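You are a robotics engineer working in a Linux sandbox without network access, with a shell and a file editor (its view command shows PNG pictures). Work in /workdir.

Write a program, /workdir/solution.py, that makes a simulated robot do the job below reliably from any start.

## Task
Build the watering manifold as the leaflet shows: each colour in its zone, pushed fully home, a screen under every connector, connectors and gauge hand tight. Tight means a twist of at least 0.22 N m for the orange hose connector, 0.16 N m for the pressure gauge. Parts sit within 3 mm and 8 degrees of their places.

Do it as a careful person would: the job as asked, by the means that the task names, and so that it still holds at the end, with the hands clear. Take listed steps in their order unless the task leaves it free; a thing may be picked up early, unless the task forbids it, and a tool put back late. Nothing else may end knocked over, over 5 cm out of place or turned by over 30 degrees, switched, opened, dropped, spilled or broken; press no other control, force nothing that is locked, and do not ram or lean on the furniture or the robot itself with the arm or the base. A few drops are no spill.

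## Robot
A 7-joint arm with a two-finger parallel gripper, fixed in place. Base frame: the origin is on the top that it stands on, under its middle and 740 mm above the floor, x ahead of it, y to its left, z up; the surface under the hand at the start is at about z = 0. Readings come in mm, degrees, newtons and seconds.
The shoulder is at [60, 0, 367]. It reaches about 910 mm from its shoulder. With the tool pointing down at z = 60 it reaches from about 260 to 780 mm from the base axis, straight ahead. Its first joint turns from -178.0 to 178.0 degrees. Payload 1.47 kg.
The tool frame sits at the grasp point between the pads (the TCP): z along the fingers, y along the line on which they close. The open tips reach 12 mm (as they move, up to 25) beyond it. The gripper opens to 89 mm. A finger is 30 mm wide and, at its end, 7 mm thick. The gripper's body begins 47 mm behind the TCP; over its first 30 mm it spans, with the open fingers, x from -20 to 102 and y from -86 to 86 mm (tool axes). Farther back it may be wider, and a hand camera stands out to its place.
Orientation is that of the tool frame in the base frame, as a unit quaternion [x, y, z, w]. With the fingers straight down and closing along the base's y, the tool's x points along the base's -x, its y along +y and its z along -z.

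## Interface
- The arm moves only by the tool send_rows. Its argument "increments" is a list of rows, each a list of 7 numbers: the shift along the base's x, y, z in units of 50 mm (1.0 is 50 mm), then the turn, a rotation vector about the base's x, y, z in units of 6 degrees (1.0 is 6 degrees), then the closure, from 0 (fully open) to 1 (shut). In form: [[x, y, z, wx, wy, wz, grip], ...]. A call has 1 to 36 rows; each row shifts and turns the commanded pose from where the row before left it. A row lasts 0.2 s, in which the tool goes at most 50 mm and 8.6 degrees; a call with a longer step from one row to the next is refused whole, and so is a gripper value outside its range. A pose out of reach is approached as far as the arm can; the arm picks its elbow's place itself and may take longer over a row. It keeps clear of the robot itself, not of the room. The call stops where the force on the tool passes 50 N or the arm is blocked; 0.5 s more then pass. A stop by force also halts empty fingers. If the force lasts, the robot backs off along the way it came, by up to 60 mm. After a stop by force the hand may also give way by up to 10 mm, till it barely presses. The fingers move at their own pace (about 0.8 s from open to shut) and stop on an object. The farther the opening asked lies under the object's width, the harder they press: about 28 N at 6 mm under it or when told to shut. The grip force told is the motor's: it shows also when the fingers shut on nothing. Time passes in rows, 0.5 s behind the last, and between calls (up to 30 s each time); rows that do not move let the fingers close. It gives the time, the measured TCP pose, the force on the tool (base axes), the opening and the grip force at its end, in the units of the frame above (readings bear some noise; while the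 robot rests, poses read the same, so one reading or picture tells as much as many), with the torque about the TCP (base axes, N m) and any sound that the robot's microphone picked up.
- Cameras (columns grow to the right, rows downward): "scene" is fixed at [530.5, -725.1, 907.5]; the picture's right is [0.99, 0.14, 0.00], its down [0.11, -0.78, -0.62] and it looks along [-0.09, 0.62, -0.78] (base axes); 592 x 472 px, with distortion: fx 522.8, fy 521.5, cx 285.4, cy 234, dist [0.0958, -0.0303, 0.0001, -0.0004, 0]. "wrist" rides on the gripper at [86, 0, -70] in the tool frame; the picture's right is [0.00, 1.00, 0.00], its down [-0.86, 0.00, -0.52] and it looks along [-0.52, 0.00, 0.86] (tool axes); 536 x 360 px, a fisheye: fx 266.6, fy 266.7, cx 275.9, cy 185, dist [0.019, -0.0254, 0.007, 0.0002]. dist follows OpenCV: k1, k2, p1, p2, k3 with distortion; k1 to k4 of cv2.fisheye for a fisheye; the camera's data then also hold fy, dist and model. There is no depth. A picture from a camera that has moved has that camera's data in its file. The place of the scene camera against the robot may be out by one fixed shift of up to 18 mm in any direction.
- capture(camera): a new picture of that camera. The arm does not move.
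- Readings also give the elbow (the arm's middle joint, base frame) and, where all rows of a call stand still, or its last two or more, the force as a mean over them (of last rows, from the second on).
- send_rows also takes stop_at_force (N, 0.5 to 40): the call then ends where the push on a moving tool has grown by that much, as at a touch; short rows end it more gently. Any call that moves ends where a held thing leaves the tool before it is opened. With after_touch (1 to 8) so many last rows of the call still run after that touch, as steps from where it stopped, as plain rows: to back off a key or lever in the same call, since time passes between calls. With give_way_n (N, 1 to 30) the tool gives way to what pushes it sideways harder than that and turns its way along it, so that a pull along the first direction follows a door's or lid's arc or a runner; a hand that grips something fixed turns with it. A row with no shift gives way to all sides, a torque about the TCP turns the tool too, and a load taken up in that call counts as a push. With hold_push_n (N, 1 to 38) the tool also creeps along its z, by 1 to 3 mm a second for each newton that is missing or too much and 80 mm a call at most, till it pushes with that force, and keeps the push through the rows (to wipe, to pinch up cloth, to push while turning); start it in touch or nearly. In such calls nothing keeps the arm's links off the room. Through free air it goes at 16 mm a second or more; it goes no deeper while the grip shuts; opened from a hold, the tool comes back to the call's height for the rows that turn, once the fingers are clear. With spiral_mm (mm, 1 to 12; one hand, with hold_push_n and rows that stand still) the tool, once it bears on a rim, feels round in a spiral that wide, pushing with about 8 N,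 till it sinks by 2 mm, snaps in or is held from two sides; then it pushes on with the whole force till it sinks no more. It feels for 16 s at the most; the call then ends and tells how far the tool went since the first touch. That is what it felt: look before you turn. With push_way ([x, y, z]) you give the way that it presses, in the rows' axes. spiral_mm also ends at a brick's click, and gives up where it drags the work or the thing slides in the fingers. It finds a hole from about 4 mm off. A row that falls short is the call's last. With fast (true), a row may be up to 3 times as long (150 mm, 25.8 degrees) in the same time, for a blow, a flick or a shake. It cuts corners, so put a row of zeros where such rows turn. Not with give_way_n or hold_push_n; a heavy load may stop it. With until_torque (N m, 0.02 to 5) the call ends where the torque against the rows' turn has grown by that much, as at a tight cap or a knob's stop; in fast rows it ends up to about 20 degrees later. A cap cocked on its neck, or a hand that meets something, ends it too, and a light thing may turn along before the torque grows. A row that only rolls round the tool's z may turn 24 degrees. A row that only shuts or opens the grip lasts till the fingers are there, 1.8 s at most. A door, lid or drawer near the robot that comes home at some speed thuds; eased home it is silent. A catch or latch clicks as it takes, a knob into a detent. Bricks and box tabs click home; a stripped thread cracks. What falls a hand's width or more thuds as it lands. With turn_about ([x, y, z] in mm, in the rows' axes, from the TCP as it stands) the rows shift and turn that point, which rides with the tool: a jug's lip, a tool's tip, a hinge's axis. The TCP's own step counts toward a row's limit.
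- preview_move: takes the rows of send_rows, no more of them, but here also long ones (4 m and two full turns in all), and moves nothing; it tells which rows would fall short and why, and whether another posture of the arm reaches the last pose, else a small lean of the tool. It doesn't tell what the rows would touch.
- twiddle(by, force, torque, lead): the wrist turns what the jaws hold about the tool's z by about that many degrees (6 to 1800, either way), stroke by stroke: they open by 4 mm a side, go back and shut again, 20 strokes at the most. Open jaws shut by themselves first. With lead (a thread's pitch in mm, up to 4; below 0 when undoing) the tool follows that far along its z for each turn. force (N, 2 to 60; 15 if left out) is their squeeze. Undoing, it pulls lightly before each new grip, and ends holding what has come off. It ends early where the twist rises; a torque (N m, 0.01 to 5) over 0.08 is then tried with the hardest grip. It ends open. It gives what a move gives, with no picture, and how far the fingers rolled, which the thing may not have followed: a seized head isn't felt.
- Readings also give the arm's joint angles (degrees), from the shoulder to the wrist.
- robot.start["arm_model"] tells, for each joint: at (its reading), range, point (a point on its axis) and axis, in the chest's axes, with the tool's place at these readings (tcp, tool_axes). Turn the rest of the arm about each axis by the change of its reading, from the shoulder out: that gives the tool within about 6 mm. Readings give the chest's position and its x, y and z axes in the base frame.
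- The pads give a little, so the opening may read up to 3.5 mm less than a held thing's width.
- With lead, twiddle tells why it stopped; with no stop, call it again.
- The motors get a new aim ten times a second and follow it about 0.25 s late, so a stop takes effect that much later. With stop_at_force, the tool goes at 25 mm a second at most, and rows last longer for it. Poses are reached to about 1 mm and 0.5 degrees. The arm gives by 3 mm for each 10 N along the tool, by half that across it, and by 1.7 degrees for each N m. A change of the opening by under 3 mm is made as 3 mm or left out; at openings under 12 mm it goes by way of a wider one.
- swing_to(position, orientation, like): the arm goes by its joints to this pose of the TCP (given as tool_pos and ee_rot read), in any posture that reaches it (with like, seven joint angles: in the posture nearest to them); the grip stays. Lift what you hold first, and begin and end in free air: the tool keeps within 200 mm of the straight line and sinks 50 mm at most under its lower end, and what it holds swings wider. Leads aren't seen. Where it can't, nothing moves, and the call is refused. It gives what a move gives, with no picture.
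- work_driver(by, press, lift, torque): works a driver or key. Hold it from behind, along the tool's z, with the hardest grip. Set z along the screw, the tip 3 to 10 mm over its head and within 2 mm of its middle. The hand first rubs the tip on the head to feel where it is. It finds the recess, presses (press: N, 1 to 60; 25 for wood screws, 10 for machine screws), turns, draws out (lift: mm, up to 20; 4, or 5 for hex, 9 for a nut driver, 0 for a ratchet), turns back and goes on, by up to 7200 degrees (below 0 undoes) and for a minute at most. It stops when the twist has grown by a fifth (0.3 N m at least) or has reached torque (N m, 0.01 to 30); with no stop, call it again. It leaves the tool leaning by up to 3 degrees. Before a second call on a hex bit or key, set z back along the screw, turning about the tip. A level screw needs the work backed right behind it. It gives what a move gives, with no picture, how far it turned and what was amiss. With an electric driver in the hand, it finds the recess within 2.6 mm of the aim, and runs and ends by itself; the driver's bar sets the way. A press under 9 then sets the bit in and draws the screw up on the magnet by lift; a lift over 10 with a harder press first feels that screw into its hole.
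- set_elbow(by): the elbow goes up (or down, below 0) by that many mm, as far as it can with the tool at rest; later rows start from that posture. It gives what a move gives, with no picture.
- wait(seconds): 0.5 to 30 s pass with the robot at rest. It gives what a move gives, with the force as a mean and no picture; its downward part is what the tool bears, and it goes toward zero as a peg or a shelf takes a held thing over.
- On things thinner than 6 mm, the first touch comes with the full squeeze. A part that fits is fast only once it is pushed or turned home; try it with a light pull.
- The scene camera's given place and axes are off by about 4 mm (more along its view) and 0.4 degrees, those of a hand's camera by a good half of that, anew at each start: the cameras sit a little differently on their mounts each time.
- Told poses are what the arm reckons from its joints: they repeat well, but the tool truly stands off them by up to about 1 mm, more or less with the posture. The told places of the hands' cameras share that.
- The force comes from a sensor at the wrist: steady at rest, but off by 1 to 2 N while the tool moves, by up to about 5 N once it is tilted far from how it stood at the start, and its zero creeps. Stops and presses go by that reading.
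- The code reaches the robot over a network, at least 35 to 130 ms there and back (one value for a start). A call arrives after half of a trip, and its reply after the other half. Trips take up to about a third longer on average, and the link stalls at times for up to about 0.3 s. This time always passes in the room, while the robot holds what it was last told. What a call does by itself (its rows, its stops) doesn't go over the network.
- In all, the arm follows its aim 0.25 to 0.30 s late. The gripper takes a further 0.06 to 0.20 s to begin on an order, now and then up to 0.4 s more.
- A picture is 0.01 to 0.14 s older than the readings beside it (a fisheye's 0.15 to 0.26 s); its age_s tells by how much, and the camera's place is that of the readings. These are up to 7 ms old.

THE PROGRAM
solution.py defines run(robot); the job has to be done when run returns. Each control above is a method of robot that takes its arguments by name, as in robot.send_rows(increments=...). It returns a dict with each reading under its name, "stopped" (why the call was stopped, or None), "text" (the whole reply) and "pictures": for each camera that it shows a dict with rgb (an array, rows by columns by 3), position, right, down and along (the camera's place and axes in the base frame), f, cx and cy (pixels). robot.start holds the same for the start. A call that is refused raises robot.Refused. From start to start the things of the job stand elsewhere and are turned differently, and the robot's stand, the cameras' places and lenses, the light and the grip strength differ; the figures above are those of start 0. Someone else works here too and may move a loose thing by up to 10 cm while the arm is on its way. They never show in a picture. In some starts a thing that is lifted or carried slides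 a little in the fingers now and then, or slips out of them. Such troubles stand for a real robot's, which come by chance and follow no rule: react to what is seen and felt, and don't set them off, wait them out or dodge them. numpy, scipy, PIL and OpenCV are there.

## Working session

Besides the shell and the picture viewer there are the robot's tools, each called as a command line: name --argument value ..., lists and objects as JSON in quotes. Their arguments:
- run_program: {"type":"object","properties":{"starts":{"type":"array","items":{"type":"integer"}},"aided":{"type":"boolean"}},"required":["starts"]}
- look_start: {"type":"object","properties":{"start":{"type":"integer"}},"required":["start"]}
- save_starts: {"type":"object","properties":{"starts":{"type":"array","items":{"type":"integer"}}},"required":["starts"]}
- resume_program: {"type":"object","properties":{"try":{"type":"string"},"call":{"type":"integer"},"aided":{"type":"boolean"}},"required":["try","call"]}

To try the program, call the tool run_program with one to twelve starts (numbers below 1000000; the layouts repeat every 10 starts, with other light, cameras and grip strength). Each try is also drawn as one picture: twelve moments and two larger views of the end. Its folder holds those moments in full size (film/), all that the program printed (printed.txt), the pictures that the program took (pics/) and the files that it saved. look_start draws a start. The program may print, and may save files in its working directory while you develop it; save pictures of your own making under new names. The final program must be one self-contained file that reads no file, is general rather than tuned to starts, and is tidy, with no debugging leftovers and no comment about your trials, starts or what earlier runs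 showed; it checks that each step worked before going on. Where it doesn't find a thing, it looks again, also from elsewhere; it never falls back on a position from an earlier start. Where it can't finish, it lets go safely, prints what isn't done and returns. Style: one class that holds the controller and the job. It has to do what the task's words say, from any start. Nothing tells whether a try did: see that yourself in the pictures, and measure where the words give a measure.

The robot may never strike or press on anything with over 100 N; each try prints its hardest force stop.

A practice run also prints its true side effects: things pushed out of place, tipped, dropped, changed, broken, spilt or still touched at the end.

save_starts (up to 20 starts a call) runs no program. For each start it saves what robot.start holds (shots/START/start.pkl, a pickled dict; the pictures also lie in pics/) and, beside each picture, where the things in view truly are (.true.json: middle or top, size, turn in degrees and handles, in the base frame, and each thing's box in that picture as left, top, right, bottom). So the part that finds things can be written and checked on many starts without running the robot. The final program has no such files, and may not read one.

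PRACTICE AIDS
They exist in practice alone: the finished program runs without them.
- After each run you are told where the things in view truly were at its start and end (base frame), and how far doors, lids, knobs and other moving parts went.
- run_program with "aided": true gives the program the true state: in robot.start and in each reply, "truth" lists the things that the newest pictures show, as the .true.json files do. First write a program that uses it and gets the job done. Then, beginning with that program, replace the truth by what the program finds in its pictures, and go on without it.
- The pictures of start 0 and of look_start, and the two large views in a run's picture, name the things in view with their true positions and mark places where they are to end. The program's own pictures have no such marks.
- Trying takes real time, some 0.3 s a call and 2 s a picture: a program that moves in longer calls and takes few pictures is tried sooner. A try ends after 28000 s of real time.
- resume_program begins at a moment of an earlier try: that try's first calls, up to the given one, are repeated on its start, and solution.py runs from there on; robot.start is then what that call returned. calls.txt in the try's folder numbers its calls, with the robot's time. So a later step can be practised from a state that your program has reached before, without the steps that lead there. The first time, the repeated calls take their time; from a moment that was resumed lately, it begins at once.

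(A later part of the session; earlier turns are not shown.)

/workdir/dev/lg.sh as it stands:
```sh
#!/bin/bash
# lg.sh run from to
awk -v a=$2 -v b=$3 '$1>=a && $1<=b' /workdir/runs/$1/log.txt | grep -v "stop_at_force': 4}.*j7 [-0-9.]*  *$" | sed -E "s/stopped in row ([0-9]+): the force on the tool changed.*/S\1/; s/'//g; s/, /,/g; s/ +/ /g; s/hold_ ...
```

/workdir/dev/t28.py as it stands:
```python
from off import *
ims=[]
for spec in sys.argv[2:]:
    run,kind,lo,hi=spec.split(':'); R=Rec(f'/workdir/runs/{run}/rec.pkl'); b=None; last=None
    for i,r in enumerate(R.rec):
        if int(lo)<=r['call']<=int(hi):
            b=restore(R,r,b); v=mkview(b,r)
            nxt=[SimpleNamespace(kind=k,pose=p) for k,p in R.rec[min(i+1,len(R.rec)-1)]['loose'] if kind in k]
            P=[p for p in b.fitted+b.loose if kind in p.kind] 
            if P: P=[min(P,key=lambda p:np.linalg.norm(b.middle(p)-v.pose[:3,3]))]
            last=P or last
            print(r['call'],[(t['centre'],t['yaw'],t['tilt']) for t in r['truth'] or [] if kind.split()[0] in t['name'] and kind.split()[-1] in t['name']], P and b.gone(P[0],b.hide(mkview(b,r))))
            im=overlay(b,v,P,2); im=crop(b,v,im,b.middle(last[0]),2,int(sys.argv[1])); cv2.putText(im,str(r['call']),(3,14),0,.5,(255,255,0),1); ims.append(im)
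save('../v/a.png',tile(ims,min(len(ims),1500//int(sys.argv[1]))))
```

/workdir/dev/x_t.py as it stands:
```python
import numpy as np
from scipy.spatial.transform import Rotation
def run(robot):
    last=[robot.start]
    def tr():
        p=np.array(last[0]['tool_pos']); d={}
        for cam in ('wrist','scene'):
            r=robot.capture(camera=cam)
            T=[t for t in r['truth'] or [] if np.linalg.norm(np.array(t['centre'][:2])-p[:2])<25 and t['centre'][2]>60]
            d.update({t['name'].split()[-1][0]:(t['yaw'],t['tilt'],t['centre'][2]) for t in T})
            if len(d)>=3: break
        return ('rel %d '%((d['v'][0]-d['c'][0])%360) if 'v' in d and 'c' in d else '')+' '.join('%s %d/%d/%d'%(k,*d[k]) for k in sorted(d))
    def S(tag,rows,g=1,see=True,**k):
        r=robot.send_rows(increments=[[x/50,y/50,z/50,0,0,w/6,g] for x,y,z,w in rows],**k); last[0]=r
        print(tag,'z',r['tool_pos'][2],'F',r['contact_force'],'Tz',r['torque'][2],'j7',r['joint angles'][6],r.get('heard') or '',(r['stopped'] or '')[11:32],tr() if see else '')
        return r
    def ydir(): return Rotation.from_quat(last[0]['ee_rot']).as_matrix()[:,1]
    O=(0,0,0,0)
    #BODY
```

```bash
cd /workdir; dev/lg.sh 046_start6 335 356 260; echo; dev/lg.sh 046_start6 470 490 260; echo; dev/lg.sh 046_start6 615 630 260; grep -n "passed its limit\|92" runs/046_start6/calls.txt | head; ls runs/046_start6 | head -20
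```

```text
 336 575.6 {sf: 3} [422.5,133.7,114.4] F [0.3,0.5,0.2] T [-0.07,0.03,-0.12] gap 26.4 j7 146.6 S7
 337 577.7 {hp: 9,spiral_mm: 4} [421.5,132.9,97.9] F [1.1,0.6,0.7] T [-0.13,0.03,-0.14] gap 26.4 j7 148.0 stopped in row 3: it sank and bears again,or is held from two sides; 
 337 585.6 let_go 
 339 588.2 press purple riser 38 True
 344 595.2 feel 
 346 597.2 {sf: 3} [421.8,112.3,167.8] F [0.1,0.3,0.7] T [-0.07,0.01,0.0] gap 0.0 j7 107.2 S8
 346 599.2 -> 2.8
 347 599.2 {hp: 8.0,give_way_n: 1} [423.3,112.6,167.7] F [-0.8,0.1,8.2] T [-0.12,0.03,0.0] gap 0.0 j7 107.2 
 348 600.6 {hp: 11.75,give_way_n: 1} [423.5,113.0,167.6] F [-1.1,-1.3,12.2] T [-0.11,0.01,0.0] gap 0.0 j7 107.4 
 349 602.0 {hp: 15.5,give_way_n: 1} [424.2,112.5,167.3] F [-1.1,-0.5,14.3] T [-0.03,0.03,0.0] gap 0.0 j7 107.0 
 350 603.4 {hp: 19.25,give_way_n: 1} [424.6,112.5,167.2] F [-0.4,-0.1,17.1] T [-0.07,0.03,0.0] gap 0.0 j7 106.9 
 351 605.0 {hp: 23.0,give_way_n: 1} [424.6,112.7,167.0] F [-2.0,-1.1,23.6] T [-0.12,0.06,-0.04] gap 0.0 j7 107.2 
 352 606.4 {hp: 26.75,give_way_n: 1} [422.0,112.2,166.5] F [-0.3,-0.3,1.2] T [-0.05,0.03,0.0] gap 0.0 j7 107.1 snap stopped in row 4: the force on the tool passed its limit at 60 N (the 
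 353 607.6 {hp: 30.5,give_way_n: 1} [421.9,112.2,166.2] F [-1.4,-0.1,23.3] T [-0.09,-0.01,0.0] gap 0.0 j7 107.4 
 356 611.8 feel 

 470 809.1 {sf: 3} [575.1,131.9,141.9] F [0.4,0.2,-0.6] T [-0.04,0.07,-0.17] gap 38.8 j7 143.3 S10
 471 811.6 {hp: 9,spiral_mm: 4} [575.2,131.7,131.1] F [0.4,0.3,-0.4] T [0.0,0.03,-0.1] gap 38.8 j7 143.6 stopped in row 3: it sank and bears again,or is held from two sides; 
 471 816.2 let_go 
 473 819.0 press red valve 38 True
 478 825.8 feel 
 480 827.8 {sf: 3} [582.2,111.4,192.6] F [0.1,0.1,0.9] T [-0.06,0.03,0.01] gap 0.0 j7 131.0 S5
 480 829.3 -> 6.5
 481 829.3 {hp: 8.0,give_way_n: 1} [582.9,111.2,192.0] F [-0.9,-1.4,7.8] T [-0.1,0.07,0.02] gap 0.0 j7 130.8 
 482 830.7 {hp: 11.75,give_way_n: 1} [583.7,110.1,191.4] F [-1.0,-1.3,11.7] T [-0.16,0.1,0.03] gap 0.0 j7 130.7 
 483 832.1 {hp: 15.5,give_way_n: 1} [583.6,109.9,190.7] F [-1.1,-1.0,14.2] T [-0.13,0.03,0.03] gap 0.0 j7 131.3 
 484 833.5 {hp: 19.25,give_way_n: 1} [583.7,109.6,190.3] F [-0.6,0.0,17.6] T [-0.03,0.03,0.02] gap 0.0 j7 131.4 
 485 834.8 {hp: 23.0,give_way_n: 1} [583.7,109.6,189.9] F [-0.7,-0.2,21.9] T [-0.04,0.04,0.02] gap 0.0 j7 131.4 
 486 836.2 {hp: 26.75,give_way_n: 1} [582.9,109.8,186.3] F [0.5,0.3,0.4] T [-0.05,0.08,0.01] gap 0.0 j7 131.0 snap stopped in row 4: the force on the tool passed its limit at 50 N (the 
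 487 838.0 {hp: 30.5,give_way_n: 1} [584.3,109.8,186.2] F [-6.4,-0.5,28.2] T [-0.16,0.22,0.0] gap 0.0 j7 131.0 
 490 842.3 feel 

 616 1038.6 {sf: 3} [577.2,112.5,189.6] F [-0.2,0.0,0.7] T [-0.02,0.03,-0.01] gap 11.2 j7 21.4 S17
 616 1042.6 let_go 
 618 1045.5 press screen 5 False
 622 1050.0 feel 
 624 1052.2 {sf: 3} [581.7,112.3,189.0] F [-0.2,0.0,0.6] T [-0.02,0.0,0.0] gap 0.0 j7 13.7 S12
 624 1055.2 -> 0.5
 625 1055.2 {hp: 5.0,give_way_n: 1} [581.6,112.6,189.0] F [-0.3,-0.1,1.3] T [-0.01,0.02,0.01] gap 0.0 j7 13.7 stopped in row 4: the force on the tool passed its limit at 92 N (the 
 628 1059.4 feel 
 630 1060.2 {sf: 3} [582.0,111.6,189.0] F [-0.4,0.5,0.7] T [-0.09,-0.01,0.01] gap 0.0 j7 13.6 S12
 630 1063.1 -> 0.5
92:92 184.9 s send_rows
97:97 192.6 s send_rows
157:157 292.5 s send_rows
192:192 357.8 s swing_to
292:292 520.2 s send_rows
341:341 592.0 s swing_to
392:392 676.9 s send_rows
401:401 692.2 s send_rows
492:492 847.6 s send_rows
519:519 892.0 s send_rows
calls.txt
film
film.png
log.txt
pics
printed.txt
rec.pkl
solution.py
```

```bash
cd /workdir/dev; export OMP_NUM_THREADS=1 OPENBLAS_NUM_THREADS=1; grep -n "measure_handle" -A1 ../runs/046_start6/log.txt | grep -e "->" | head -20; python3 t28.py 250 "046_start6:red valve:810:900" "046_start2:green valve:1140:1185" | cut -c1-150
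```

```text
482- 816 1367.7        -> -143.5 true [-146]
485- 833 1396.5        -> -9.2 true [-2]
488- 848 1416.7        -> 117.3 true [7]
491- 863 1440.0        -> -109.8 true [-111]
497- 878 1463.6        -> -7.5 true [-1]
500- 893 1483.5        -> 115.7 true [7]
503- 908 1507.3        -> -108.9 true [-110]
506- 923 1530.9        -> 120.0 true [0]
512- 938 1555.5        -> -121.9 true [-120]
515- 949 1576.4        -> 111.9 true [2]
518- 963 1598.9        -> 116.2 true [-110]
524- 973 1614.5        -> -111.6 true [-110]
527- 987 1638.8        -> 116.6 true [2]
530-1001 1661.3        -> -115.8 true [-116]
533-1014 1683.2        -> -7.4 true [0]
539-1028 1702.3        -> 119.9 true [7]
542-1043 1725.9        -> 115.7 true [-113]
548-1053 1741.3        -> -114.5 true [-113]
551-1067 1766.7        -> 115.7 true [2]
554-1082 1790.4        -> -113.2 true [-115]
816 [([584.0, 107.0, 128.0], 34.0, 1)] False
833 [([580.0, 120.0, 128.0], 178.0, 1)] False
848 [([579.0, 120.0, 127.0], -173.0, 1)] False
863 [([587.0, 110.0, 127.0], 69.0, 1)] False
878 [([580.0, 120.0, 127.0], 179.0, 1)] False
893 [([580.0, 120.0, 127.0], -173.0, 1)] False
1144 [([420.0, 70.0, 155.0], -180.0, 1)] False
1154 [([420.0, 70.0, 155.0], 180.0, 1)] False
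1162 [([420.0, 70.0, 155.0], 180.0, 1)] False
1172 [([420.0, 70.0, 155.0], 180.0, 1)] False
1182 [([420.0, 70.0, 155.0], 180.0, 1)] False
```

View /workdir/v/a.png

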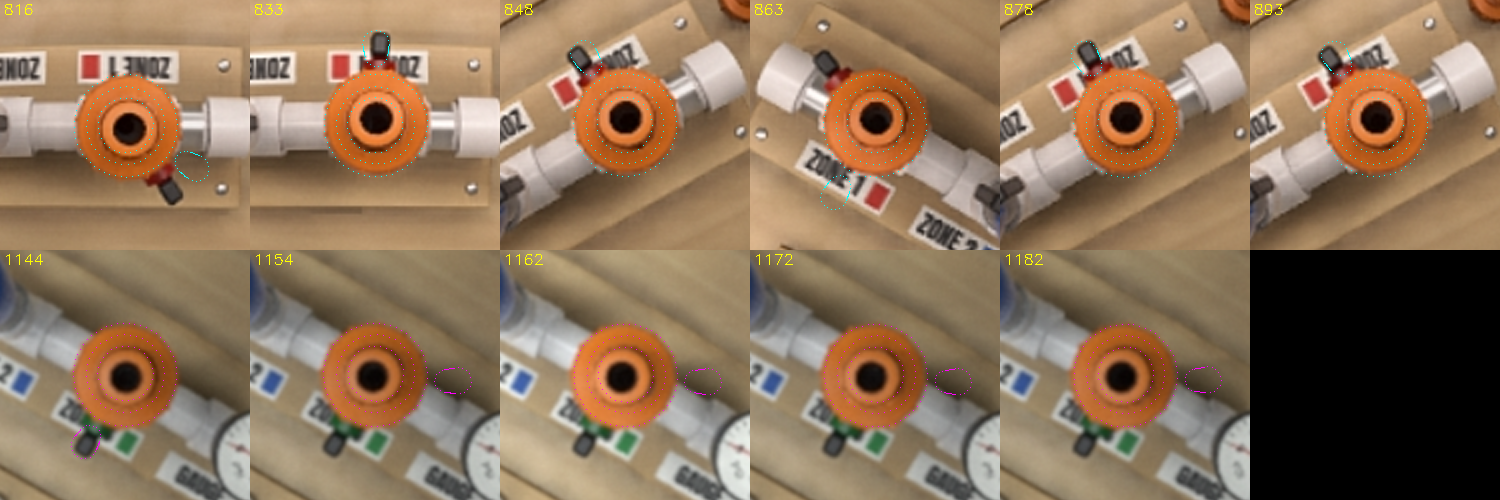

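```bash
cd /workdir; grep -h "passed its limit" runs/0[34]*/log.txt | cut -c1-260; grep -c "passed its limit" runs/0[34]*/log.txt; cat runs/046_start6/printed.txt | head -30; cat dev/xt.sh
```

```text
 334  554.8        . send {} [341.0, -22.9, 37.7] F [-1.8, 0.3, 3.8] T [-0.05, -0.12, -0.02] gap 38.4 j7 -147.0  stopped in row 1: the force on the tool passed its limit at 50 N (the 
 894 1459.3    . send {} [376.3, 307.5, 73.6] F [-0.2, -1.4, 4.6] T [0.0, -0.01, 0.02] gap 34.0 j7 127.6  stopped in row 1: the force on the tool passed its limit at 98 N (the 
 894 1460.2  !! Setback: stopped in row 1: the force on the tool passed its limit at 98 N (the readings are from after the stop); the commanded pose is now the measured one
 898 1462.3    . send {} [383.9, 321.1, 73.5] F [-2.1, 0.9, 4.5] T [0.08, 0.07, 0.01] gap 34.0 j7 124.0  stopped in row 1: the force on the tool passed its limit at 64 N (the 
 898 1463.4  !! Setback: stopped in row 1: the force on the tool passed its limit at 64 N (the readings are from after the stop); the commanded pose is now the measured one
 902 1465.6    . send {} [385.2, 319.4, 72.3] F [0.3, 0.7, 0.0] T [-0.06, 0.0, 0.0] gap 35.2 j7 117.0  stopped in row 1: the force on the tool passed its limit at 62 N (the 
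 902 1466.7  !! Setback: stopped in row 1: the force on the tool passed its limit at 62 N (the readings are from after the stop); the commanded pose is now the measured one
 906 1468.7    . send {} [378.8, 314.1, 71.6] F [-1.0, 0.0, 1.9] T [0.01, -0.02, 0.02] gap 34.4 j7 116.2  stopped in row 1: the force on the tool passed its limit at 65 N (the 
 906 1469.8  !! Setback: stopped in row 1: the force on the tool passed its limit at 65 N (the readings are from after the stop); the commanded pose is now the measured one
 910 1471.8    . send {} [382.8, 316.8, 71.7] F [-0.7, -0.1, 1.1] T [0.06, -0.02, 0.01] gap 34.4 j7 120.1  stopped in row 1: the force on the tool passed its limit at 63 N (the 
 910 1472.9  !! Setback: stopped in row 1: the force on the tool passed its limit at 63 N (the readings are from after the stop); the commanded pose is now the measured one
 914 1475.1    . send {} [383.1, 316.6, 71.6] F [-0.8, -0.4, 1.9] T [-0.01, -0.01, 0.0] gap 34.4 j7 114.9  stopped in row 1: the force on the tool passed its limit at 56 N (the 
 914 1476.2  !! Setback: stopped in row 1: the force on the tool passed its limit at 56 N (the readings are from after the stop); the commanded pose is now the measured one
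 351  597.1      . send {'hold_push_n': 38, 'give_way_n': 1} [438.8, -41.7, 186.6] F [-0.3, 0.4, 1.7] T [-0.03, 0.12, 0.01] gap 0.0 j7 130.5 snap stopped in row 7: the force on the tool passed its limit at 77 N (the 
 442  745.4      . send {'hold_push_n': 38, 'give_way_n': 1} [383.3, -97.6, 200.7] F [-0.3, -0.1, 0.7] T [0.06, 0.08, 0.01] gap 0.0 j7 28.5 snap stopped in row 6: the force on the tool passed its limit at 64 N (the 
1011 1736.5    . send {} [430.0, 203.5, 67.9] F [0.8, 0.0, -1.4] T [0.0, 0.08, 0.0] gap 34.7 j7 135.2  stopped in row 1: the force on the tool passed its limit at 78 N (the 
1011 1737.7  !! Setback: stopped in row 1: the force on the tool passed its limit at 78 N (the readings are from after the stop); the commanded pose is now the measured one
1015 1740.1    . send {} [431.5, 204.0, 67.5] F [0.3, -0.1, 1.1] T [-0.01, 0.17, 0.01] gap 34.7 j7 127.7  stopped in row 1: the force on the tool passed its limit at 71 N (the 
1015 1741.3  !! Setback: stopped in row 1: the force on the tool passed its limit at 71 N (the readings are from after the stop); the commanded pose is now the measured one
1019 1743.7    . send {} [431.6, 204.8, 67.1] F [0.1, 0.4, 1.2] T [-0.1, 0.17, 0.0] gap 35.1 j7 129.9  stopped in row 1: the force on the tool passed its limit at 80 N (the 
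1019 1744.9  !! Setback: stopped in row 1: the force on the tool passed its limit at 80 N (the readings are from after the stop); the commanded pose is now the measured one
1023 1747.1    . send {} [431.2, 204.5, 66.9] F [-0.5, 0.2, 0.7] T [-0.05, 0.01, 0.02] gap 35.5 j7 127.5  stopped in row 1: the force on the tool passed its limit at 69 N (the 
1023 1748.4  !! Setback: stopped in row 1: the force on the tool passed its limit at 69 N (the readings are from after the stop); the commanded pose is now the measured one
1027 1750.6    . send {} [423.8, 200.5, 66.7] F [0.6, 0.3, -1.3] T [-0.03, 0.07, 0.01] gap 35.9 j7 127.6  stopped in row 1: the force on the tool passed its limit at 57 N (the 
1027 1751.7  !! Setback: stopped in row 1: the force on the tool passed its limit at 57 N (the readings are from after the stop); the commanded pose is now the measured one
1031 1753.8    . send {} [432.1, 204.5, 66.1] F [0.0, 0.0, 0.1] T [-0.02, 0.06, 0.02] gap 36.3 j7 126.8  stopped in row 1: the force on the tool passed its limit at 80 N (the 
1031 1755.2  !! Setback: stopped in row 1: the force on the tool passed its limit at 80 N (the readings are from after the stop); the commanded pose is now the measured one
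 492  839.9      . send {'hold_push_n': 38, 'give_way_n': 1} [581.4, 63.9, 184.6] F [-1.4, -0.4, 0.7] T [0.12, -0.09, 0.0] gap 0.0 j7 5.5 snap stopped in row 5: the force on the tool passed its limit at 50 N (the 
 541  920.1      . send {'hold_push_n': 38, 'give_way_n': 1} [501.7, 62.6, 198.4] F [-2.4, -1.1, 1.7] T [0.09, -0.13, 0.01] gap 0.0 j7 -52.0 snap stopped in row 7: the force on the tool passed its limit at 64 N (the 
 579  979.9      . send {'hold_push_n': 38, 'give_way_n': 1} [420.4, 62.9, 212.4] F [-2.2, -0.8, 1.5] T [0.11, -0.1, 0.03] gap 0.0 j7 130.2 snap stopped in row 6: the force on the tool passed its limit at 84 N (the 
 311  572.0      . send {'hold_push_n': 38, 'give_way_n': 1} [324.6, -154.4, 167.5] F [-0.8, 0.4, 1.9] T [0.03, 0.07, 0.0] gap 0.0 j7 -139.6 snap stopped in row 5: the force on the tool passed its limit at 72 N (the 
 431  775.7      . send {'hold_push_n': 38, 'give_way_n': 1} [380.3, -98.2, 200.6] F [-0.4, 0.3, 1.1] T [-0.01, 0.06, 0.01] gap 0.0 j7 0.2 snap stopped in row 6: the force on the tool passed its limit at 58 N (the 
 507  909.7      . send {'hold_push_n': 38, 'give_way_n': 1} [323.6, -153.7, 214.8] F [0.2, 0.1, 0.7] T [0.01, 0.07, 0.02] gap 0.0 j7 -124.3 snap stopped in row 7: the force on the tool passed its limit at 62 N (the 
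 634 1044.3      . send {'hold_push_n': 30.5, 'give_way_n': 1} [524.4, -42.6, 200.5] F [0.3, -0.6, 1.3] T [0.04, 0.11, -0.01] gap 0.0 j7 -139.2 snap stopped in row 3: the force on the tool passed its limit at 50 N (the 
 352  606.4      . send {'hold_push_n': 26.75, 'give_way_n': 1} [422.0, 112.2, 166.5] F [-0.3, -0.3, 1.2] T [-0.05, 0.03, 0.0] gap 0.0 j7 107.1 snap stopped in row 4: the force on the tool passed its limit at 60 N (the 
 486  836.2      . send {'hold_push_n': 26.75, 'give_way_n': 1} [582.9, 109.8, 186.3] F [0.5, 0.3, 0.4] T [-0.05, 0.08, 0.01] gap 0.0 j7 131.0 snap stopped in row 4: the force on the tool passed its limit at 50 N (the 
 625 1055.2      . send {'hold_push_n': 5.0, 'give_way_n': 1} [581.6, 112.6, 189.0] F [-0.3, -0.1, 1.3] T [-0.01, 0.02, 0.01] gap 0.0 j7 13.7  stopped in row 4: the force on the tool passed its limit at 92 N (the 
runs/030_start1/log.txt:0
runs/030_start2/log.txt:0
runs/030_start5/log.txt:0
runs/030_start6/log.txt:0
runs/031_start1/log.txt:0
runs/031_start2/log.txt:0
runs/031_start4/log.txt:0
runs/031_start5/log.txt:0
runs/031_start6/log.txt:0
runs/031_start8/log.txt:0
runs/032_start6/log.txt:0
runs/033_start2/log.txt:1
runs/033_start5/log.txt:12
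runs/033_start8/log.txt:14
runs/037_start8/log.txt:0
runs/038_start5/log.txt:0
runs/038_start8/log.txt:0
runs/039_start2/log.txt:3
runs/039_start5/log.txt:0
runs/039_start8/log.txt:3
runs/045_start1/log.txt:0
runs/045_start2/log.txt:0
runs/045_start4/log.txt:0
runs/046_start0/log.txt:0
runs/046_start1/log.txt:1
runs/046_start2/log.txt:0
runs/046_start3/log.txt:0
runs/046_start4/log.txt:0
runs/046_start6/log.txt:3
runs/046_start7/log.txt:0
runs/046_start9/log.txt:0
250 Setback: the grey riser has not gone home
314 Setback: the purple riser has been moved
381 Setback: the fingers shut to 0 mm on the red valve, not to 28 mm
433 Setback: the fingers shut to 37 mm on the red valve, not to 34 mm
726 Setback: the fingers met something on their way to the connector
874 Setback: the handle of the red valve stays turned
934 Setback: the handle of the red valve stays turned
968 Setback: the fingers met something on their way to the red valve
1024 Setback: the handle of the red valve stays turned
1048 Setback: the fingers met something on their way to the red valve
1104 Setback: the handle of the red valve stays turned
1162 Setback: the handle of the red valve stays turned
1162 Giving up: it has gone wrong too often
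1165 Not done: connector at port 1, connector at port 2, connector at port 3
calls 1165 clock 1922.1 cpu 116
#!/bin/bash
cd /workdir; cat dev/x_t.py - > solution.py; python3 -m py_compile solution.py
```

```bash
cd /workdir; cat dev/x_t.py; sed -n 620,628p runs/046_start6/calls.txt; for r in runs/04[56]*; do echo -n "$r: "; awk '/press screen/{s=1} s&&/->/{printf "%s ", $NF; n++} /^ *[0-9]+ +[0-9.]+ +fit/{if(s)printf "| "; s=0}' $r/log.txt; echo; done;  for r in runs/04[56]*; do echo -n "$r: "; awk '/press connector/{s=1} s&&/->/{printf "%s ", $NF; n++} /^ *[0-9]+ +[0-9.]+ +fit/{if(s)printf "| "; s=0}' $r/log.txt; echo; done
```

```text
import numpy as np
from scipy.spatial.transform import Rotation
def run(robot):
    last=[robot.start]
    def tr():
        p=np.array(last[0]['tool_pos']); d={}
        for cam in ('wrist','scene'):
            r=robot.capture(camera=cam)
            T=[t for t in r['truth'] or [] if np.linalg.norm(np.array(t['centre'][:2])-p[:2])<25 and t['centre'][2]>60]
            d.update({t['name'].split()[-1][0]:(t['yaw'],t['tilt'],t['centre'][2]) for t in T})
            if len(d)>=3: break
        return ('rel %d '%((d['v'][0]-d['c'][0])%360) if 'v' in d and 'c' in d else '')+' '.join('%s %d/%d/%d'%(k,*d[k]) for k in sorted(d))
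    def S(tag,rows,g=1,see=True,**k):
        r=robot.send_rows(increments=[[x/50,y/50,z/50,0,0,w/6,g] for x,y,z,w in rows],**k); last[0]=r
        print(tag,'z',r['tool_pos'][2],'F',r['contact_force'],'Tz',r['torque'][2],'j7',r['joint angles'][6],r.get('heard') or '',(r['stopped'] or '')[11:32],tr() if see else '')
        return r
    def ydir(): return Rotation.from_quat(last[0]['ee_rot']).as_matrix()[:,1]
    O=(0,0,0,0)
    #BODY
620 1052.2 s send_rows
621 1055.2 s send_rows
622 1056.8 s send_rows
623 1057.8 s send_rows
624 1058.6 s send_rows
625 1059.4 s send_rows
626 1060.2 s send_rows
627 1063.1 s send_rows
628 1064.1 s send_rows
runs/045_start1: 
runs/045_start2: 
runs/045_start4: 
runs/046_start0: 0.7 0.6 0.6 | 0.4 0.6 0.6 | 0.7 0.8 0.8 | 
runs/046_start1: 0.5 0.4 0.4 | 0.6 0.6 0.6 | 0.6 0.7 0.7 | 
runs/046_start2: 0.5 0.5 0.5 | 0.6 0.4 0.4 | 0.6 0.7 0.7 | 
runs/046_start3: 0.4 0.5 0.5 | 0.4 0.3 0.3 | 0.7 0.7 0.7 | 
runs/046_start4: 0.6 0.7 0.7 | 0.5 0.5 0.5 | 0.4 0.5 0.5 | 
runs/046_start6: 0.5 0.5 0.5 | 0.5 0.5 0.5 | 0.6 0.3 0.3 | 
runs/046_start7: 0.4 0.4 0.4 | 0.6 0.6 0.6 | 0.5 0.4 0.4 | 
runs/046_start9: 0.7 0.8 0.8 | 0.7 0.6 0.6 | 0.5 0.6 0.6 | 
runs/045_start1: 
runs/045_start2: 
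runs/045_start4: 
runs/046_start0: -0.1 -0.1 -0.1 | -0.6 -0.6 -0.6 | 0.0 -0.5 -0.5 
runs/046_start1: 0.5 -0.1 -0.1 | -0.3 -0.3 -0.3 | 0.6 -0.4 -0.4 
runs/046_start2: 0.1 -0.2 -0.2 | 1.5 -0.1 -0.1 | -0.1 -0.3 -0.3 
runs/046_start3: 0.8 -0.3 -0.3 | 0.3 0.1 0.1 | -0.5 -0.6 -0.6 
runs/046_start4: 0.0 -0.4 -0.4 | 0.6 -0.4 -0.4 | -0.6 -0.7 -0.7 
runs/046_start6: 
runs/046_start7: 0.4 -0.2 -0.2 | -0.4 -0.5 -0.5 | -0.1 -0.4 -0.4 
runs/046_start9: -0.1 -0.3 -0.3 | 0.0 -0.3 -0.3 | -0.3 -0.2 -0.2 
```

```bash
cd /workdir; dev/xt.sh <<'EOF'
    for k in range(14):
        r=S('hp5',[O]*4,see=False,hold_push_n=5,give_way_n=1)
        S('up',[(0,0,3,0),O],see=False)
        S('feel',[(0,0,-0.8,0)]*10,see=False,stop_at_force=3)
EOF
```

```text
(no output)
```

resume_program --try "046_start6" --call 620

```text
start 6: the program ran to its end; ended at 1103 s after 42 calls; force stops 2, the hardest at 60 N; side effects: mf screen0 is still touched; picture: runs/047_start6/film.png
truly, at the start (base frame, mm): filter screen middle [774.0, 96.0, 7.0], turned -157.0 degrees; filter screen middle [515.0, 378.0, 7.0], turned 61.0 degrees; filter screen middle [246.0, 334.0, 7.0], turned -55.0 degrees; white riser middle [409.0, 333.0, 11.0], turned -133.0 degrees; red shut-off valve middle [173.0, -63.0, 15.0], turned -176.0 degrees; orange hose connector middle [685.0, 149.0, 18.0], turned 75.0 degrees; grey riser middle [705.0, 225.0, 11.0], turned 91.0 degrees; blue shut-off valve middle [240.0, 156.0, 14.0], turned 16.0 degrees; orange hose connector middle [718.0, 16.0, 18.0], turned 7.0 degrees; purple riser middle [633.0, 335.0, 11.0], turned 54.0 degrees; green shut-off valve middle [252.0, 49.0, 14.0], turned -8.0 degrees; orange hose connector middle [320.0,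 358.0, 18.0], turned 117.0 degrees; pressure gauge middle [403.0, 39.0, 20.0], turned 114.0 degrees; manifold leaflet middle [460.0, -112.0, 131.0], turned 179.0 degrees
truly, at the end (base frame, mm): filter screen middle [580.0, 113.0, 154.0], turned -170.0 degrees; filter screen middle [515.0, 378.0, 7.0], turned 61.0 degrees; filter screen middle [246.0, 334.0, 7.0], turned -55.0 degrees; white riser middle [580.0, 113.0, 82.0], turned 103.0 degrees; red shut-off valve middle [586.0, 110.0, 127.0], turned 62.0 degrees; orange hose connector middle [685.0, 149.0, 18.0], turned 75.0 degrees; grey riser middle [500.0, 113.0, 89.0], turned 88.0 degrees; blue shut-off valve middle [507.0, 113.0, 141.0], turned 91.0 degrees; orange hose connector middle [718.0, 16.0, 18.0], turned 7.0 degrees; purple riser middle [420.0, 113.0, 96.0], turned 146.0 degrees; green shut-off valve middle [427.0, 113.0, 155.0], turned 93.0 degrees; orange hose connector middle [320.0, 358.0, 18.0], turned 117.0 degrees; pressure gauge middle [340.0, 113.0, 81.0], turned 179.0 degrees; plywood screen holder middle [460.0, 233.0, 11.0], turned 180.0 degrees; manifold leaflet middle [460.0, -112.0, 131.0], turned 179.0 degrees; yellow tube middle [805.0, 148.0, 3.0]
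hp5 z 189.0 F [-2.5, -0.7, 4.1] Tz 0.0 j7 13.9   
up z 189.9 F [-0.3, 0.1, -0.1] Tz 0.01 j7 13.9   
feel z 189.2 F [-0.3, 0.1, 0.5] Tz 0.0 j7 13.9  row 4: the force on t 
hp5 z 189.1 F [-0.4, -0.2, 4.9] Tz 0.01 j7 13.9   
up z 189.1 F [-0.2, -0.1, 0.6] Tz 0.0 j7 13.9   
feel z 189.1 F [-0.2, 0.0, 0.6] Tz 0.01 j7 13.9  row 4: the force on t 
hp5 z 189.0 F [-1.7, 0.4, 5.1] Tz -0.01 j7 13.8   
up z 189.1 F [-0.1, 0.1, 0.0] Tz 0.0 j7 13.9   
feel z 189.0 F [0.0, 0.2, 0.4] Tz 0.0 j7 13.9  row 4: the force on t 
hp5 z 188.9 F [-1.8, 0.6, 4.9] Tz -0.01 j7 13.8   
up z 189.1 F [-0.1, 0.4, 0.3] Tz 0.01 j7 13.8   
feel z 189.1 F [0.0, 0.1, 0.5] Tz 0.0 j7 13.9  row 4: the force on t 
hp5 z 189.0 F [-0.4, -0.1, 4.8] Tz 0.0 j7 13.9   
up z 189.1 F [-0.1, 0.2, 1.5] Tz 0.0 j7 13.8   
feel z 189.2 F [0.0, 0.4, 0.2] Tz 0.0 j7 13.8  row 4: the force on t 
hp5 z 189.0 F [-0.4, -0.4, 4.7] Tz 0.0 j7 13.9   
up z 189.1 F [0.3, 0.2, 0.5] Tz 0.0 j7 13.8   
feel z 189.1 F [-0.3, 0.0, 0.8] Tz 0.0 j7 13.8  row 4: the force on t 
hp5 z 189.0 F [-0.6, -0.1, 4.6] Tz 0.01 j7 13.8   
up z 189.2 F [-1.7, -0.2, 3.0] Tz 0.0 j7 13.7   
feel z 189.3 F [-0.8, 0.0, 1.3] Tz 0.0 j7 13.7  row 4: the force on t 
hp5 z 189.2 F [-0.5, -0.2, 4.6] Tz 0.0 j7 13.8   
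up z 189.1 F [0.2, 0.3, 0.3] Tz 0.0 j7 13.8   
feel z 189.0 F [-0.2, 0.1, 0.5] Tz 0.0 j7 13.8  row 4: the force on t 
hp5 z 188.9 F [-1.7, 0.6, 5.1] Tz -0.01 j7 13.7   
up z 189.2 F [0.0, 0.1, 0.0] Tz 0.0 j7 13.7   
feel z 189.1 F [-0.4, -0.1, 0.7] Tz 0.0 j7 13.7  row 3: the force on t 
hp5 z 189.0 F [-1.8, -1.3, 5.1] Tz 0.0 j7 13.8   
up z 189.1 F [-0.3, 0.1, 0.7] Tz 0.0 j7 13.7   
feel z 189.0 F [-0.4, -0.1, 0.9] Tz 0.0 j7 13.7  row 3: the force on t 
hp5 z 188.9 F [-0.6, -0.3, 4.7] Tz 0.0 j7 13.8   
up z 189.2 F [0.1, -0.2, 0.4] Tz 0.0 j7 13.8   
feel z 189.2 F [0.1, 0.1, 0.4] Tz 0.0 j7 13.8  row 4: the force on t 
hp5 z 188.9 F [-0.3, -0.1, 4.6] Tz 0.0 j7 13.7   
up z 189.3 F [0.3, 0.0, 0.4] Tz 0.0 j7 13.6   
feel z 189.2 F [-0.5, 0.1, 0.6] Tz 0.0 j7 13.6  row 4: the force on t 
hp5 z 189.1 F [-0.6, -0.4, 4.5] Tz -0.01 j7 13.7   
up z 189.1 F [0.0, 0.2, 0.3] Tz 0.0 j7 13.7   
feel z 189.1 F [-0.6, 0.3, 0.7] Tz 0.0 j7 13.7  row 3: the force on t 
hp5 z 189.0 F [-0.5, -0.1, 4.5] Tz 0.01 j7 13.4   
up z 188.8 F [-0.6, 0.3, 0.6] Tz 0.0 j7 13.7   
feel z 188.8 F [-0.5, 0.2, 0.8] Tz 0.0 j7 13.7  row 4: the force on t
```

```bash
cd /workdir; for r in runs/046*; do echo -n "$r: "; awk '/ tighten /{a=$1; getline; while($0 !~ /->/) getline; printf "%s(%d) ", $NF, $1-a}' $r/log.txt; echo; done; grep -n "only" runs/046*/log.txt | cut -c1-150; dev/lg.sh 046_start1 1150 1300 200 | head -40
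```

```text
runs/046_start0: 0.27(3) 0.32(12) 0.3(11) 0.31(12) 
runs/046_start1: 0.27(3) 0.26(34) 0.3(11) 0.25(34) 0.28(34) 
runs/046_start2: 0.29(3) 0.26(34) 0.29(34) 0.3(18) 
runs/046_start3: 0.28(3) 0.28(34) 0.32(14) 0.23(34) 0.27(34) 
runs/046_start4: 0.27(3) 0.28(34) 0.27(34) 0.29(34) 
runs/046_start6: 0.3(3) 0.32(12) 
runs/046_start7: 0.3(3) 0.29(34) 0.29(34) 0.32(14) 
runs/046_start9: 0.29(3) 0.28(34) 0.28(34) 0.3(11) 
runs/046_start1/log.txt:673:1220 2048.8  !! Setback: the connector has taken a twist of only 0.25 N m
runs/046_start3/log.txt:683:1269 2204.1  !! Setback: the connector has taken a twist of only 0.23 N m
1150 1926.1 {sf: 5} [578.5,-99.7,207.9] F [0.0,0.2,-0.4] T [-0.08,0.0,-0.02] gap 47.6 j7 -81.2 
1153 1931.6 {hp: 5,ut: 0.12} [578.8,-100.5,207.4] F [-2.4,-0.4,4.8] T [-0.08,0.23,0.01] gap 34.5 j7 136.9 
1154 1938.4 {hp: 5} [578.9,-100.5,207.3] F [-3.4,-0.2,6.4] T [-0.15,0.17,0.01] gap 34.5 j7 146.3 
1157 1944.8 {sf: 5} [578.4,-99.0,204.6] F [-0.1,0.3,-0.4] T [-0.1,0.0,-0.03] gap 46.4 j7 -100.8 
1161 1948.7 {hp: 5,ut: 0.12} [578.5,-100.5,206.4] F [-2.4,0.5,3.5] T [-0.1,0.07,0.01] gap 34.5 j7 135.8 
1162 1956.1 {hp: 5} [578.6,-100.3,206.3] F [-3.1,0.2,5.6] T [-0.06,0.15,0.01] gap 34.5 j7 145.1 
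1165 1962.6 {sf: 5} [578.8,-99.0,206.0] F [0.2,0.3,-0.4] T [-0.09,0.04,-0.02] gap 46.4 j7 -102.0 
1169 1966.5 {hp: 5,ut: 0.12} [578.8,-100.1,207.3] F [-2.8,0.9,5.2] T [-0.07,0.07,0.0] gap 34.5 j7 134.6 
1170 1973.9 {hp: 5} [578.8,-100.1,207.2] F [-2.5,1.1,5.5] T [-0.08,0.1,0.01] gap 34.5 j7 144.3 
1173 1980.4 {sf: 5} [578.5,-100.4,205.7] F [-0.2,0.0,-0.5] T [-0.06,-0.02,-0.03] gap 46.4 j7 -103.1 
1177 1984.3 {hp: 5,ut: 0.12} [578.2,-100.3,208.5] F [-0.1,-0.5,-0.1] T [-0.01,0.0,-0.06] gap 34.5 j7 -27.2 stopped in row 14: the torque grew by the amount asked; the commanded 
1178 1987.6 {hp: 5} [578.6,-100.4,208.5] F [-3.1,0.3,5.6] T [0.0,0.09,0.18] gap 34.5 j7 -18.1 
1181 1992.0 {sf: 5} [578.3,-99.6,205.9] F [-0.1,0.1,-0.4] T [-0.06,-0.02,-0.02] gap 47.3 j7 -55.8 
1184 1996.1 tighten 0.3
1218 2043.0 -> 0.25
1220 2048.8 !! Setback: the connector has taken a twist of only 0.25 N m
1220 2048.8 fit connector 2
1220 2048.8 screw_home connector
1222 2049.8 {sf: 5} [578.1,-100.1,208.1] F [-0.3,0.3,-0.1] T [-0.09,-0.05,-0.02] gap 46.4 j7 -84.5 
1226 2056.1 {hp: 5,ut: 0.12} [578.5,-100.1,207.6] F [0.1,0.2,-0.4] T [-0.1,-0.09,-0.22] gap 34.5 j7 -83.4 stopped in row 4: the torque grew by the amount asked; the commanded p
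1227 2057.4 {hp: 5} [578.9,-100.2,207.7] F [-4.6,0.8,7.1] T [0.08,0.18,0.17] gap 34.5 j7 -74.7 
1229 2060.8 {sf: 5} [577.9,-99.2,204.7] F [-0.3,0.2,-0.3] T [-0.09,-0.03,-0.03] gap 46.4 j7 -73.8 
1232 2064.7 tighten 0.3
1266 2111.8 -> 0.28
1268 2117.4 align green valve
1268 2117.4 measure_handle green valve
1272 2120.8 -> 177.4 true [178]
1276 2124.4 {sf: 5} [578.6,-99.7,177.6] F [-0.3,0.2,-0.4] T [-0.07,-0.05,-0.03] gap 46.4 j7 -75.6 
1282 2142.2 measure_handle green valve
1286 2146.1 -> -2.1 true [0]
1286 2146.1 press connector 25
1290 2151.2 feel 
1292 2153.0 {sf: 3} [578.7,-100.2,245.9] F [-0.5,0.0,0.1] T [-0.04,-0.02,-0.02] gap 0.0 j7 123.5 S13
1292 2156.1 -> 0.6
1293 2156.1 {hp: 8.0,give_way_n: 1} [579.4,-100.6,245.6] F [-2.3,0.5,8.6] T [-0.03,0.05,-0.02] gap 0.0 j7 123.5 
1294 2157.5 {hp: 11.4,give_way_n: 1} [579.4,-100.5,245.6] F [-1.7,0.1,11.1] T [-0.06,0.08,-0.02] gap 0.0 j7 123.7 
1295 2158.8 {hp: 14.8,give_way_n: 1} [579.1,-100.6,245.0] F [-2.3,0.6,15.5] T [-0.06,0.1,-0.02] gap 0.0 j7 123.7 
1296 2160.2 {hp: 18.2,give_way_n: 1} [579.1,-100.4,244.9] F [-2.0,-0.1,17.8] T [-0.02,0.12,-0.03] gap 0.0 j7 123.9 
1297 2161.6 {hp: 21.6,give_way_n: 1} [578.6,-100.3,244.8] F [-2.7,0.4,22.0] T [-0.02,0.12,-0.03] gap 0.0 j7 123.7 
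1298 2163.0 {hp: 25.0,give_way_n: 1} [578.1,-100.4,244.8] F [-2.4,0.6,24.7] T [0.02,0.08,-0.04] gap 0.0 j7 123.6 
```

```bash
cd /workdir; grep -n " 199[4-7]\.[0-9] s" runs/046_start1/calls.txt; dev/xt.sh <<'EOF'
    print(tr(), robot.start['torque'])
    a=0
    for k in range(24):
        F=np.hypot(*last[0]['contact_force'][:2]); s=1.5*ydir()*(F<30); a+=np.linalg.norm(s)
        r=S('a%.0f'%a,[(s[0],s[1],0,0),(0,0,0,-1.5),(0,0,0,-1.5),O],see=k%4==3); 
        if k%4==3: print('   T',r['torque'],r['tool_pos'])
EOF
```

```text
1181:1181 1994.5 s send_rows
1182:1182 1996.1 s send_rows
1183:1183 1997.5 s send_rows
```

resume_program --try "046_start1" --call 1181 --aided true

```text
start 1: the program ran to its end; ended at 2027 s after 31 calls; force stops 1, the hardest at 50 N; side effects: mf nipple1 is still touched; picture: runs/048_start1/film.png
truly, at the start (base frame, mm): filter screen middle [387.0, 176.0, 9.0], turned -10.0 degrees; filter screen middle [298.0, 70.0, 9.0], turned 89.0 degrees; filter screen middle [448.0, 141.0, 9.0], turned 110.0 degrees; white riser middle [556.0, 33.0, 13.0], turned 35.0 degrees; red shut-off valve middle [648.0, -52.0, 16.0], turned 133.0 degrees; orange hose connector middle [296.0, -174.0, 20.0], turned -7.0 degrees; grey riser middle [395.0, 86.0, 13.0], turned 110.0 degrees; blue shut-off valve middle [726.0, -116.0, 16.0], turned -19.0 degrees; orange hose connector middle [226.0, -105.0, 20.0], turned -82.0 degrees; purple riser middle [340.0, -14.0, 13.0], turned 14.0 degrees; green shut-off valve middle [707.0, -273.0, 16.0], turned -47.0 degrees; orange hose connector middle [388.0, -226.0, 20.0], turned 88.0 degrees; pressure gauge middle [489.0, -349.0, 22.0], turned 63.0 degrees; yellow stem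 plug middle [356.0, 222.0, 7.0], turned 135.0 degrees; white stem plug middle [353.0, 282.0, 7.0], turned 135.0 degrees; white tube middle [263.0, 192.0, 4.0]
truly, at the end (base frame, mm): white riser middle [465.0, 12.0, 84.0], turned -45.0 degrees; red shut-off valve middle [460.0, 7.0, 129.0], turned -42.0 degrees; orange hose connector middle [521.0, -44.0, 186.0], turned 134.0 degrees; grey riser middle [521.0, -45.0, 91.0], turned -96.0 degrees; blue shut-off valve middle [517.0, -50.0, 143.0], turned -41.0 degrees; orange hose connector middle [578.0, -105.0, 201.0], turned 55.0 degrees; purple riser middle [578.0, -101.0, 98.0], turned -62.0 degrees; green shut-off valve middle [576.0, -96.0, 158.0], turned -162.0 degrees; orange hose connector middle [464.0, 12.0, 172.0], turned -83.0 degrees; pressure gauge middle [634.0, -158.0, 83.0], turned -83.0 degrees; plywood screen holder middle [465.0, -158.0, 13.0], turned -45.0 degrees; manifold leaflet middle [711.0, 89.0, 133.0], turned -45.0 degrees; yellow tube middle [281.0, 146.0, 5.0]; yellow stem plug middle [356.0, 222.0, 7.0], turned 135.0 degrees
rel 134 c 83/0/200 r -62/0/98 s -10/0/184 v -143/0/157 [-0.06, -0.02, -0.02]
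a2 z 208.7 F [-3.1, 0.9, 1.1] Tz 0.12 j7 -52.6   
a3 z 208.7 F [-3.7, 1.4, 1.6] Tz 0.12 j7 -49.8   
a5 z 208.6 F [-6.3, 2.9, 2.6] Tz 0.15 j7 -46.8   
a6 z 208.6 F [-7.1, 4.4, 3.2] Tz 0.15 j7 -44.6   rel 136 c 71/2/200 r -62/0/98 s -21/2/184 v -153/2/158
   T [0.18, 0.25, 0.15] [581.4, -100.7, 208.6]
a8 z 208.9 F [-7.9, 6.0, 3.5] Tz 0.1 j7 -41.8   
a9 z 208.9 F [-11.0, 6.7, 4.8] Tz 0.12 j7 -39.1   
a11 z 208.8 F [-11.1, 7.2, 4.9] Tz 0.13 j7 -35.9   
a12 z 208.8 F [-12.9, 9.1, 5.4] Tz 0.28 j7 -33.5   rel 137 c 63/3/201 r -62/0/98 s -28/3/185 v -160/3/158
   T [0.25, 0.3, 0.28] [582.9, -101.7, 208.8]
a14 z 208.7 F [-14.1, 12.1, 6.2] Tz 0.27 j7 -31.1   
a15 z 208.4 F [-14.8, 13.3, 6.8] Tz 0.31 j7 -28.8   
a16 z 208.2 F [-15.3, 14.0, 7.6] Tz 0.29 j7 -25.8   
a18 z 208.1 F [-18.2, 16.6, 8.8] Tz 0.14 j7 -22.5   rel 141 c 59/3/201 r -62/0/98 s -30/3/185 v -160/3/158
   T [0.32, 0.34, 0.14] [583.7, -102.5, 208.1]
a20 z 207.9 F [-17.2, 17.8, 8.8] Tz 0.17 j7 -20.2   
a21 z 208.0 F [-14.9, 18.7, 7.6] Tz 0.2 j7 -17.4   
a22 z 207.9 F [-15.0, 19.9, 6.8] Tz 0.24 j7 -14.7   
a24 z 207.7 F [-13.3, 21.2, 6.0] Tz 0.22 j7 -12.5   rel 142 c 57/3/201 r -62/0/98 s -31/3/185 v -161/3/158
   T [0.36, 0.27, 0.22] [585.5, -103.5, 207.7]
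a26 z 207.6 F [-14.0, 22.6, 6.6] Tz 0.13 j7 -9.5   
a27 z 207.6 F [-12.5, 23.8, 5.8] Tz 0.04 j7 -6.6   
a28 z 207.3 F [-11.2, 24.8, 5.3] Tz -0.01 j7 -4.1   
a30 z 207.4 F [-8.7, 25.6, 4.3] Tz 0.05 j7 -1.3   rel 142 c 56/3/201 r -62/0/98 s -32/3/185 v -162/3/158
   T [0.53, 0.17, 0.05] [587.7, -105.4, 207.4]
a32 z 207.2 F [-7.5, 27.1, 4.0] Tz 0.09 j7 1.0   
a33 z 207.3 F [-5.5, 27.2, 3.1] Tz 0.05 j7 3.8   
a34 z 207.3 F [-6.3, 28.3, 4.1] Tz 0.14 j7 6.4   
a36 z 206.9 F [-4.3, 28.8, 3.1] Tz -0.03 j7 9.2   rel 143 c 55/3/201 r -62/0/98 s -33/3/185 v -162/3/158
   T [0.56, 0.13, -0.03] [588.1, -108.1, 206.9]
```

```bash
cd /workdir; dev/xt.sh <<'EOF'
    print(tr(), robot.start['torque'])
    a=0; d=ydir()
    for k in range(12):
        if np.hypot(*last[0]['contact_force'][:2])>18: break
        s=2.5*d; a+=2.5
        r=S('a%.0f'%a,[(s[0],s[1],0,0),O,O],see=False)
    print(tr())
    for k in range(10):
        r=S('t',[(0,0,0,-1.25),(0,0,0,-1.25),O,O],see=k%2==1)
    S('back',[(-a*d[0]/4,-a*d[1]/4,0,0.5)]*4+[O,O])
EOF
grep -h " tighten " runs/046_start4/log.txt runs/046_start2/log.txt runs/046_start7/log.txt runs/046_start3/log.txt
```

```text
 151  293.9      tighten 0.24
 868 1452.2      tighten 0.3
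1012 1701.0      tighten 0.3
1165 1959.4      tighten 0.3
 120  239.2      tighten 0.24
 812 1369.0      tighten 0.3
 957 1630.2      tighten 0.3
1104 1894.5      tighten 0.3
 119  241.7      tighten 0.24
 827 1438.8      tighten 0.3
 975 1710.4      tighten 0.3
1122 1981.9      tighten 0.3
 128  252.4      tighten 0.24
 930 1608.9      tighten 0.3
1104 1910.2      tighten 0.3
1233 2148.0      tighten 0.3
1283 2222.7      tighten 0.3
```

resume_program --try "046_start1" --call 1181 --aided true

```text
start 1: the program ran to its end; ended at 2015 s after 24 calls; force stops 0; side effects: mf nipple1 is still touched; picture: runs/049_start1/film.png
truly, at the start (base frame, mm): filter screen middle [387.0, 176.0, 9.0], turned -10.0 degrees; filter screen middle [298.0, 70.0, 9.0], turned 89.0 degrees; filter screen middle [448.0, 141.0, 9.0], turned 110.0 degrees; white riser middle [556.0, 33.0, 13.0], turned 35.0 degrees; red shut-off valve middle [648.0, -52.0, 16.0], turned 133.0 degrees; orange hose connector middle [296.0, -174.0, 20.0], turned -7.0 degrees; grey riser middle [395.0, 86.0, 13.0], turned 110.0 degrees; blue shut-off valve middle [726.0, -116.0, 16.0], turned -19.0 degrees; orange hose connector middle [226.0, -105.0, 20.0], turned -82.0 degrees; purple riser middle [340.0, -14.0, 13.0], turned 14.0 degrees; green shut-off valve middle [707.0, -273.0, 16.0], turned -47.0 degrees; orange hose connector middle [388.0, -226.0, 20.0], turned 88.0 degrees; pressure gauge middle [489.0, -349.0, 22.0], turned 63.0 degrees; yellow stem plug middle [356.0, 222.0, 7.0], turned 135.0 degrees; white stem plug middle [353.0, 282.0, 7.0], turned 135.0 degrees; white tube middle [263.0, 192.0, 4.0]
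truly, at the end (base frame, mm): white riser middle [465.0, 12.0, 84.0], turned -45.0 degrees; red shut-off valve middle [460.0, 7.0, 129.0], turned -42.0 degrees; orange hose connector middle [521.0, -44.0, 186.0], turned 134.0 degrees; grey riser middle [521.0, -45.0, 91.0], turned -96.0 degrees; blue shut-off valve middle [517.0, -50.0, 143.0], turned -41.0 degrees; orange hose connector middle [578.0, -102.0, 201.0], turned 74.0 degrees; purple riser middle [578.0, -101.0, 98.0], turned -62.0 degrees; green shut-off valve middle [574.0, -96.0, 158.0], turned -146.0 degrees; orange hose connector middle [464.0, 12.0, 172.0], turned -83.0 degrees; pressure gauge middle [634.0, -158.0, 83.0], turned -83.0 degrees; plywood screen holder middle [465.0, -158.0, 13.0], turned -45.0 degrees; manifold leaflet middle [711.0, 89.0, 133.0], turned -45.0 degrees; yellow tube middle [281.0, 146.0, 5.0]; yellow stem plug middle [356.0, 222.0, 7.0], turned 135.0 degrees
rel 134 c 83/0/200 r -62/0/98 v -143/0/157 [-0.06, -0.02, -0.02]
a2 z 208.7 F [-2.7, 1.8, 0.8] Tz -0.03 j7 -54.9   
a5 z 208.8 F [-5.5, 3.5, 2.4] Tz -0.04 j7 -55.1   
a8 z 208.8 F [-9.1, 5.9, 3.9] Tz -0.06 j7 -55.3   
a10 z 208.9 F [-13.5, 8.4, 7.3] Tz -0.1 j7 -55.6   
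a12 z 208.9 F [-17.4, 9.9, 9.5] Tz -0.1 j7 -55.7   
rel 134 c 83/3/201 r -62/0/98 v -143/3/158
t z 208.8 F [-17.9, 9.9, 9.9] Tz 0.01 j7 -53.3   
t z 208.8 F [-17.5, 9.7, 9.5] Tz 0.1 j7 -51.5   rel 137 c 79/3/201 r -62/0/98 v -144/3/158
t z 208.7 F [-17.0, 9.2, 7.8] Tz 0.18 j7 -49.2   
t z 208.6 F [-17.1, 9.4, 7.7] Tz 0.23 j7 -46.6   rel 138 c 77/3/201 r -62/0/98 v -145/3/158
t z 208.4 F [-17.4, 9.7, 8.3] Tz 0.25 j7 -44.4   
t z 208.3 F [-17.0, 10.0, 7.9] Tz 0.21 j7 -42.0   rel 139 c 75/3/201 r -62/0/98 v -146/3/158
t z 208.3 F [-16.9, 9.6, 7.8] Tz 0.24 j7 -39.7   
t z 208.2 F [-17.1, 9.4, 7.5] Tz 0.21 j7 -36.9   rel 140 c 74/3/201 r -62/0/98 v -146/3/158
t z 208.0 F [-14.3, 9.4, 6.2] Tz 0.17 j7 -34.6   
t z 207.8 F [-13.7, 9.4, 4.6] Tz 0.21 j7 -32.5   rel 140 c 73/3/201 r -62/0/98 v -147/3/158
back z 208.1 F [3.4, 0.0, -0.5] Tz -0.16 j7 -32.9   rel 140 c 74/1/201 r -62/0/98 v -146/1/158
```

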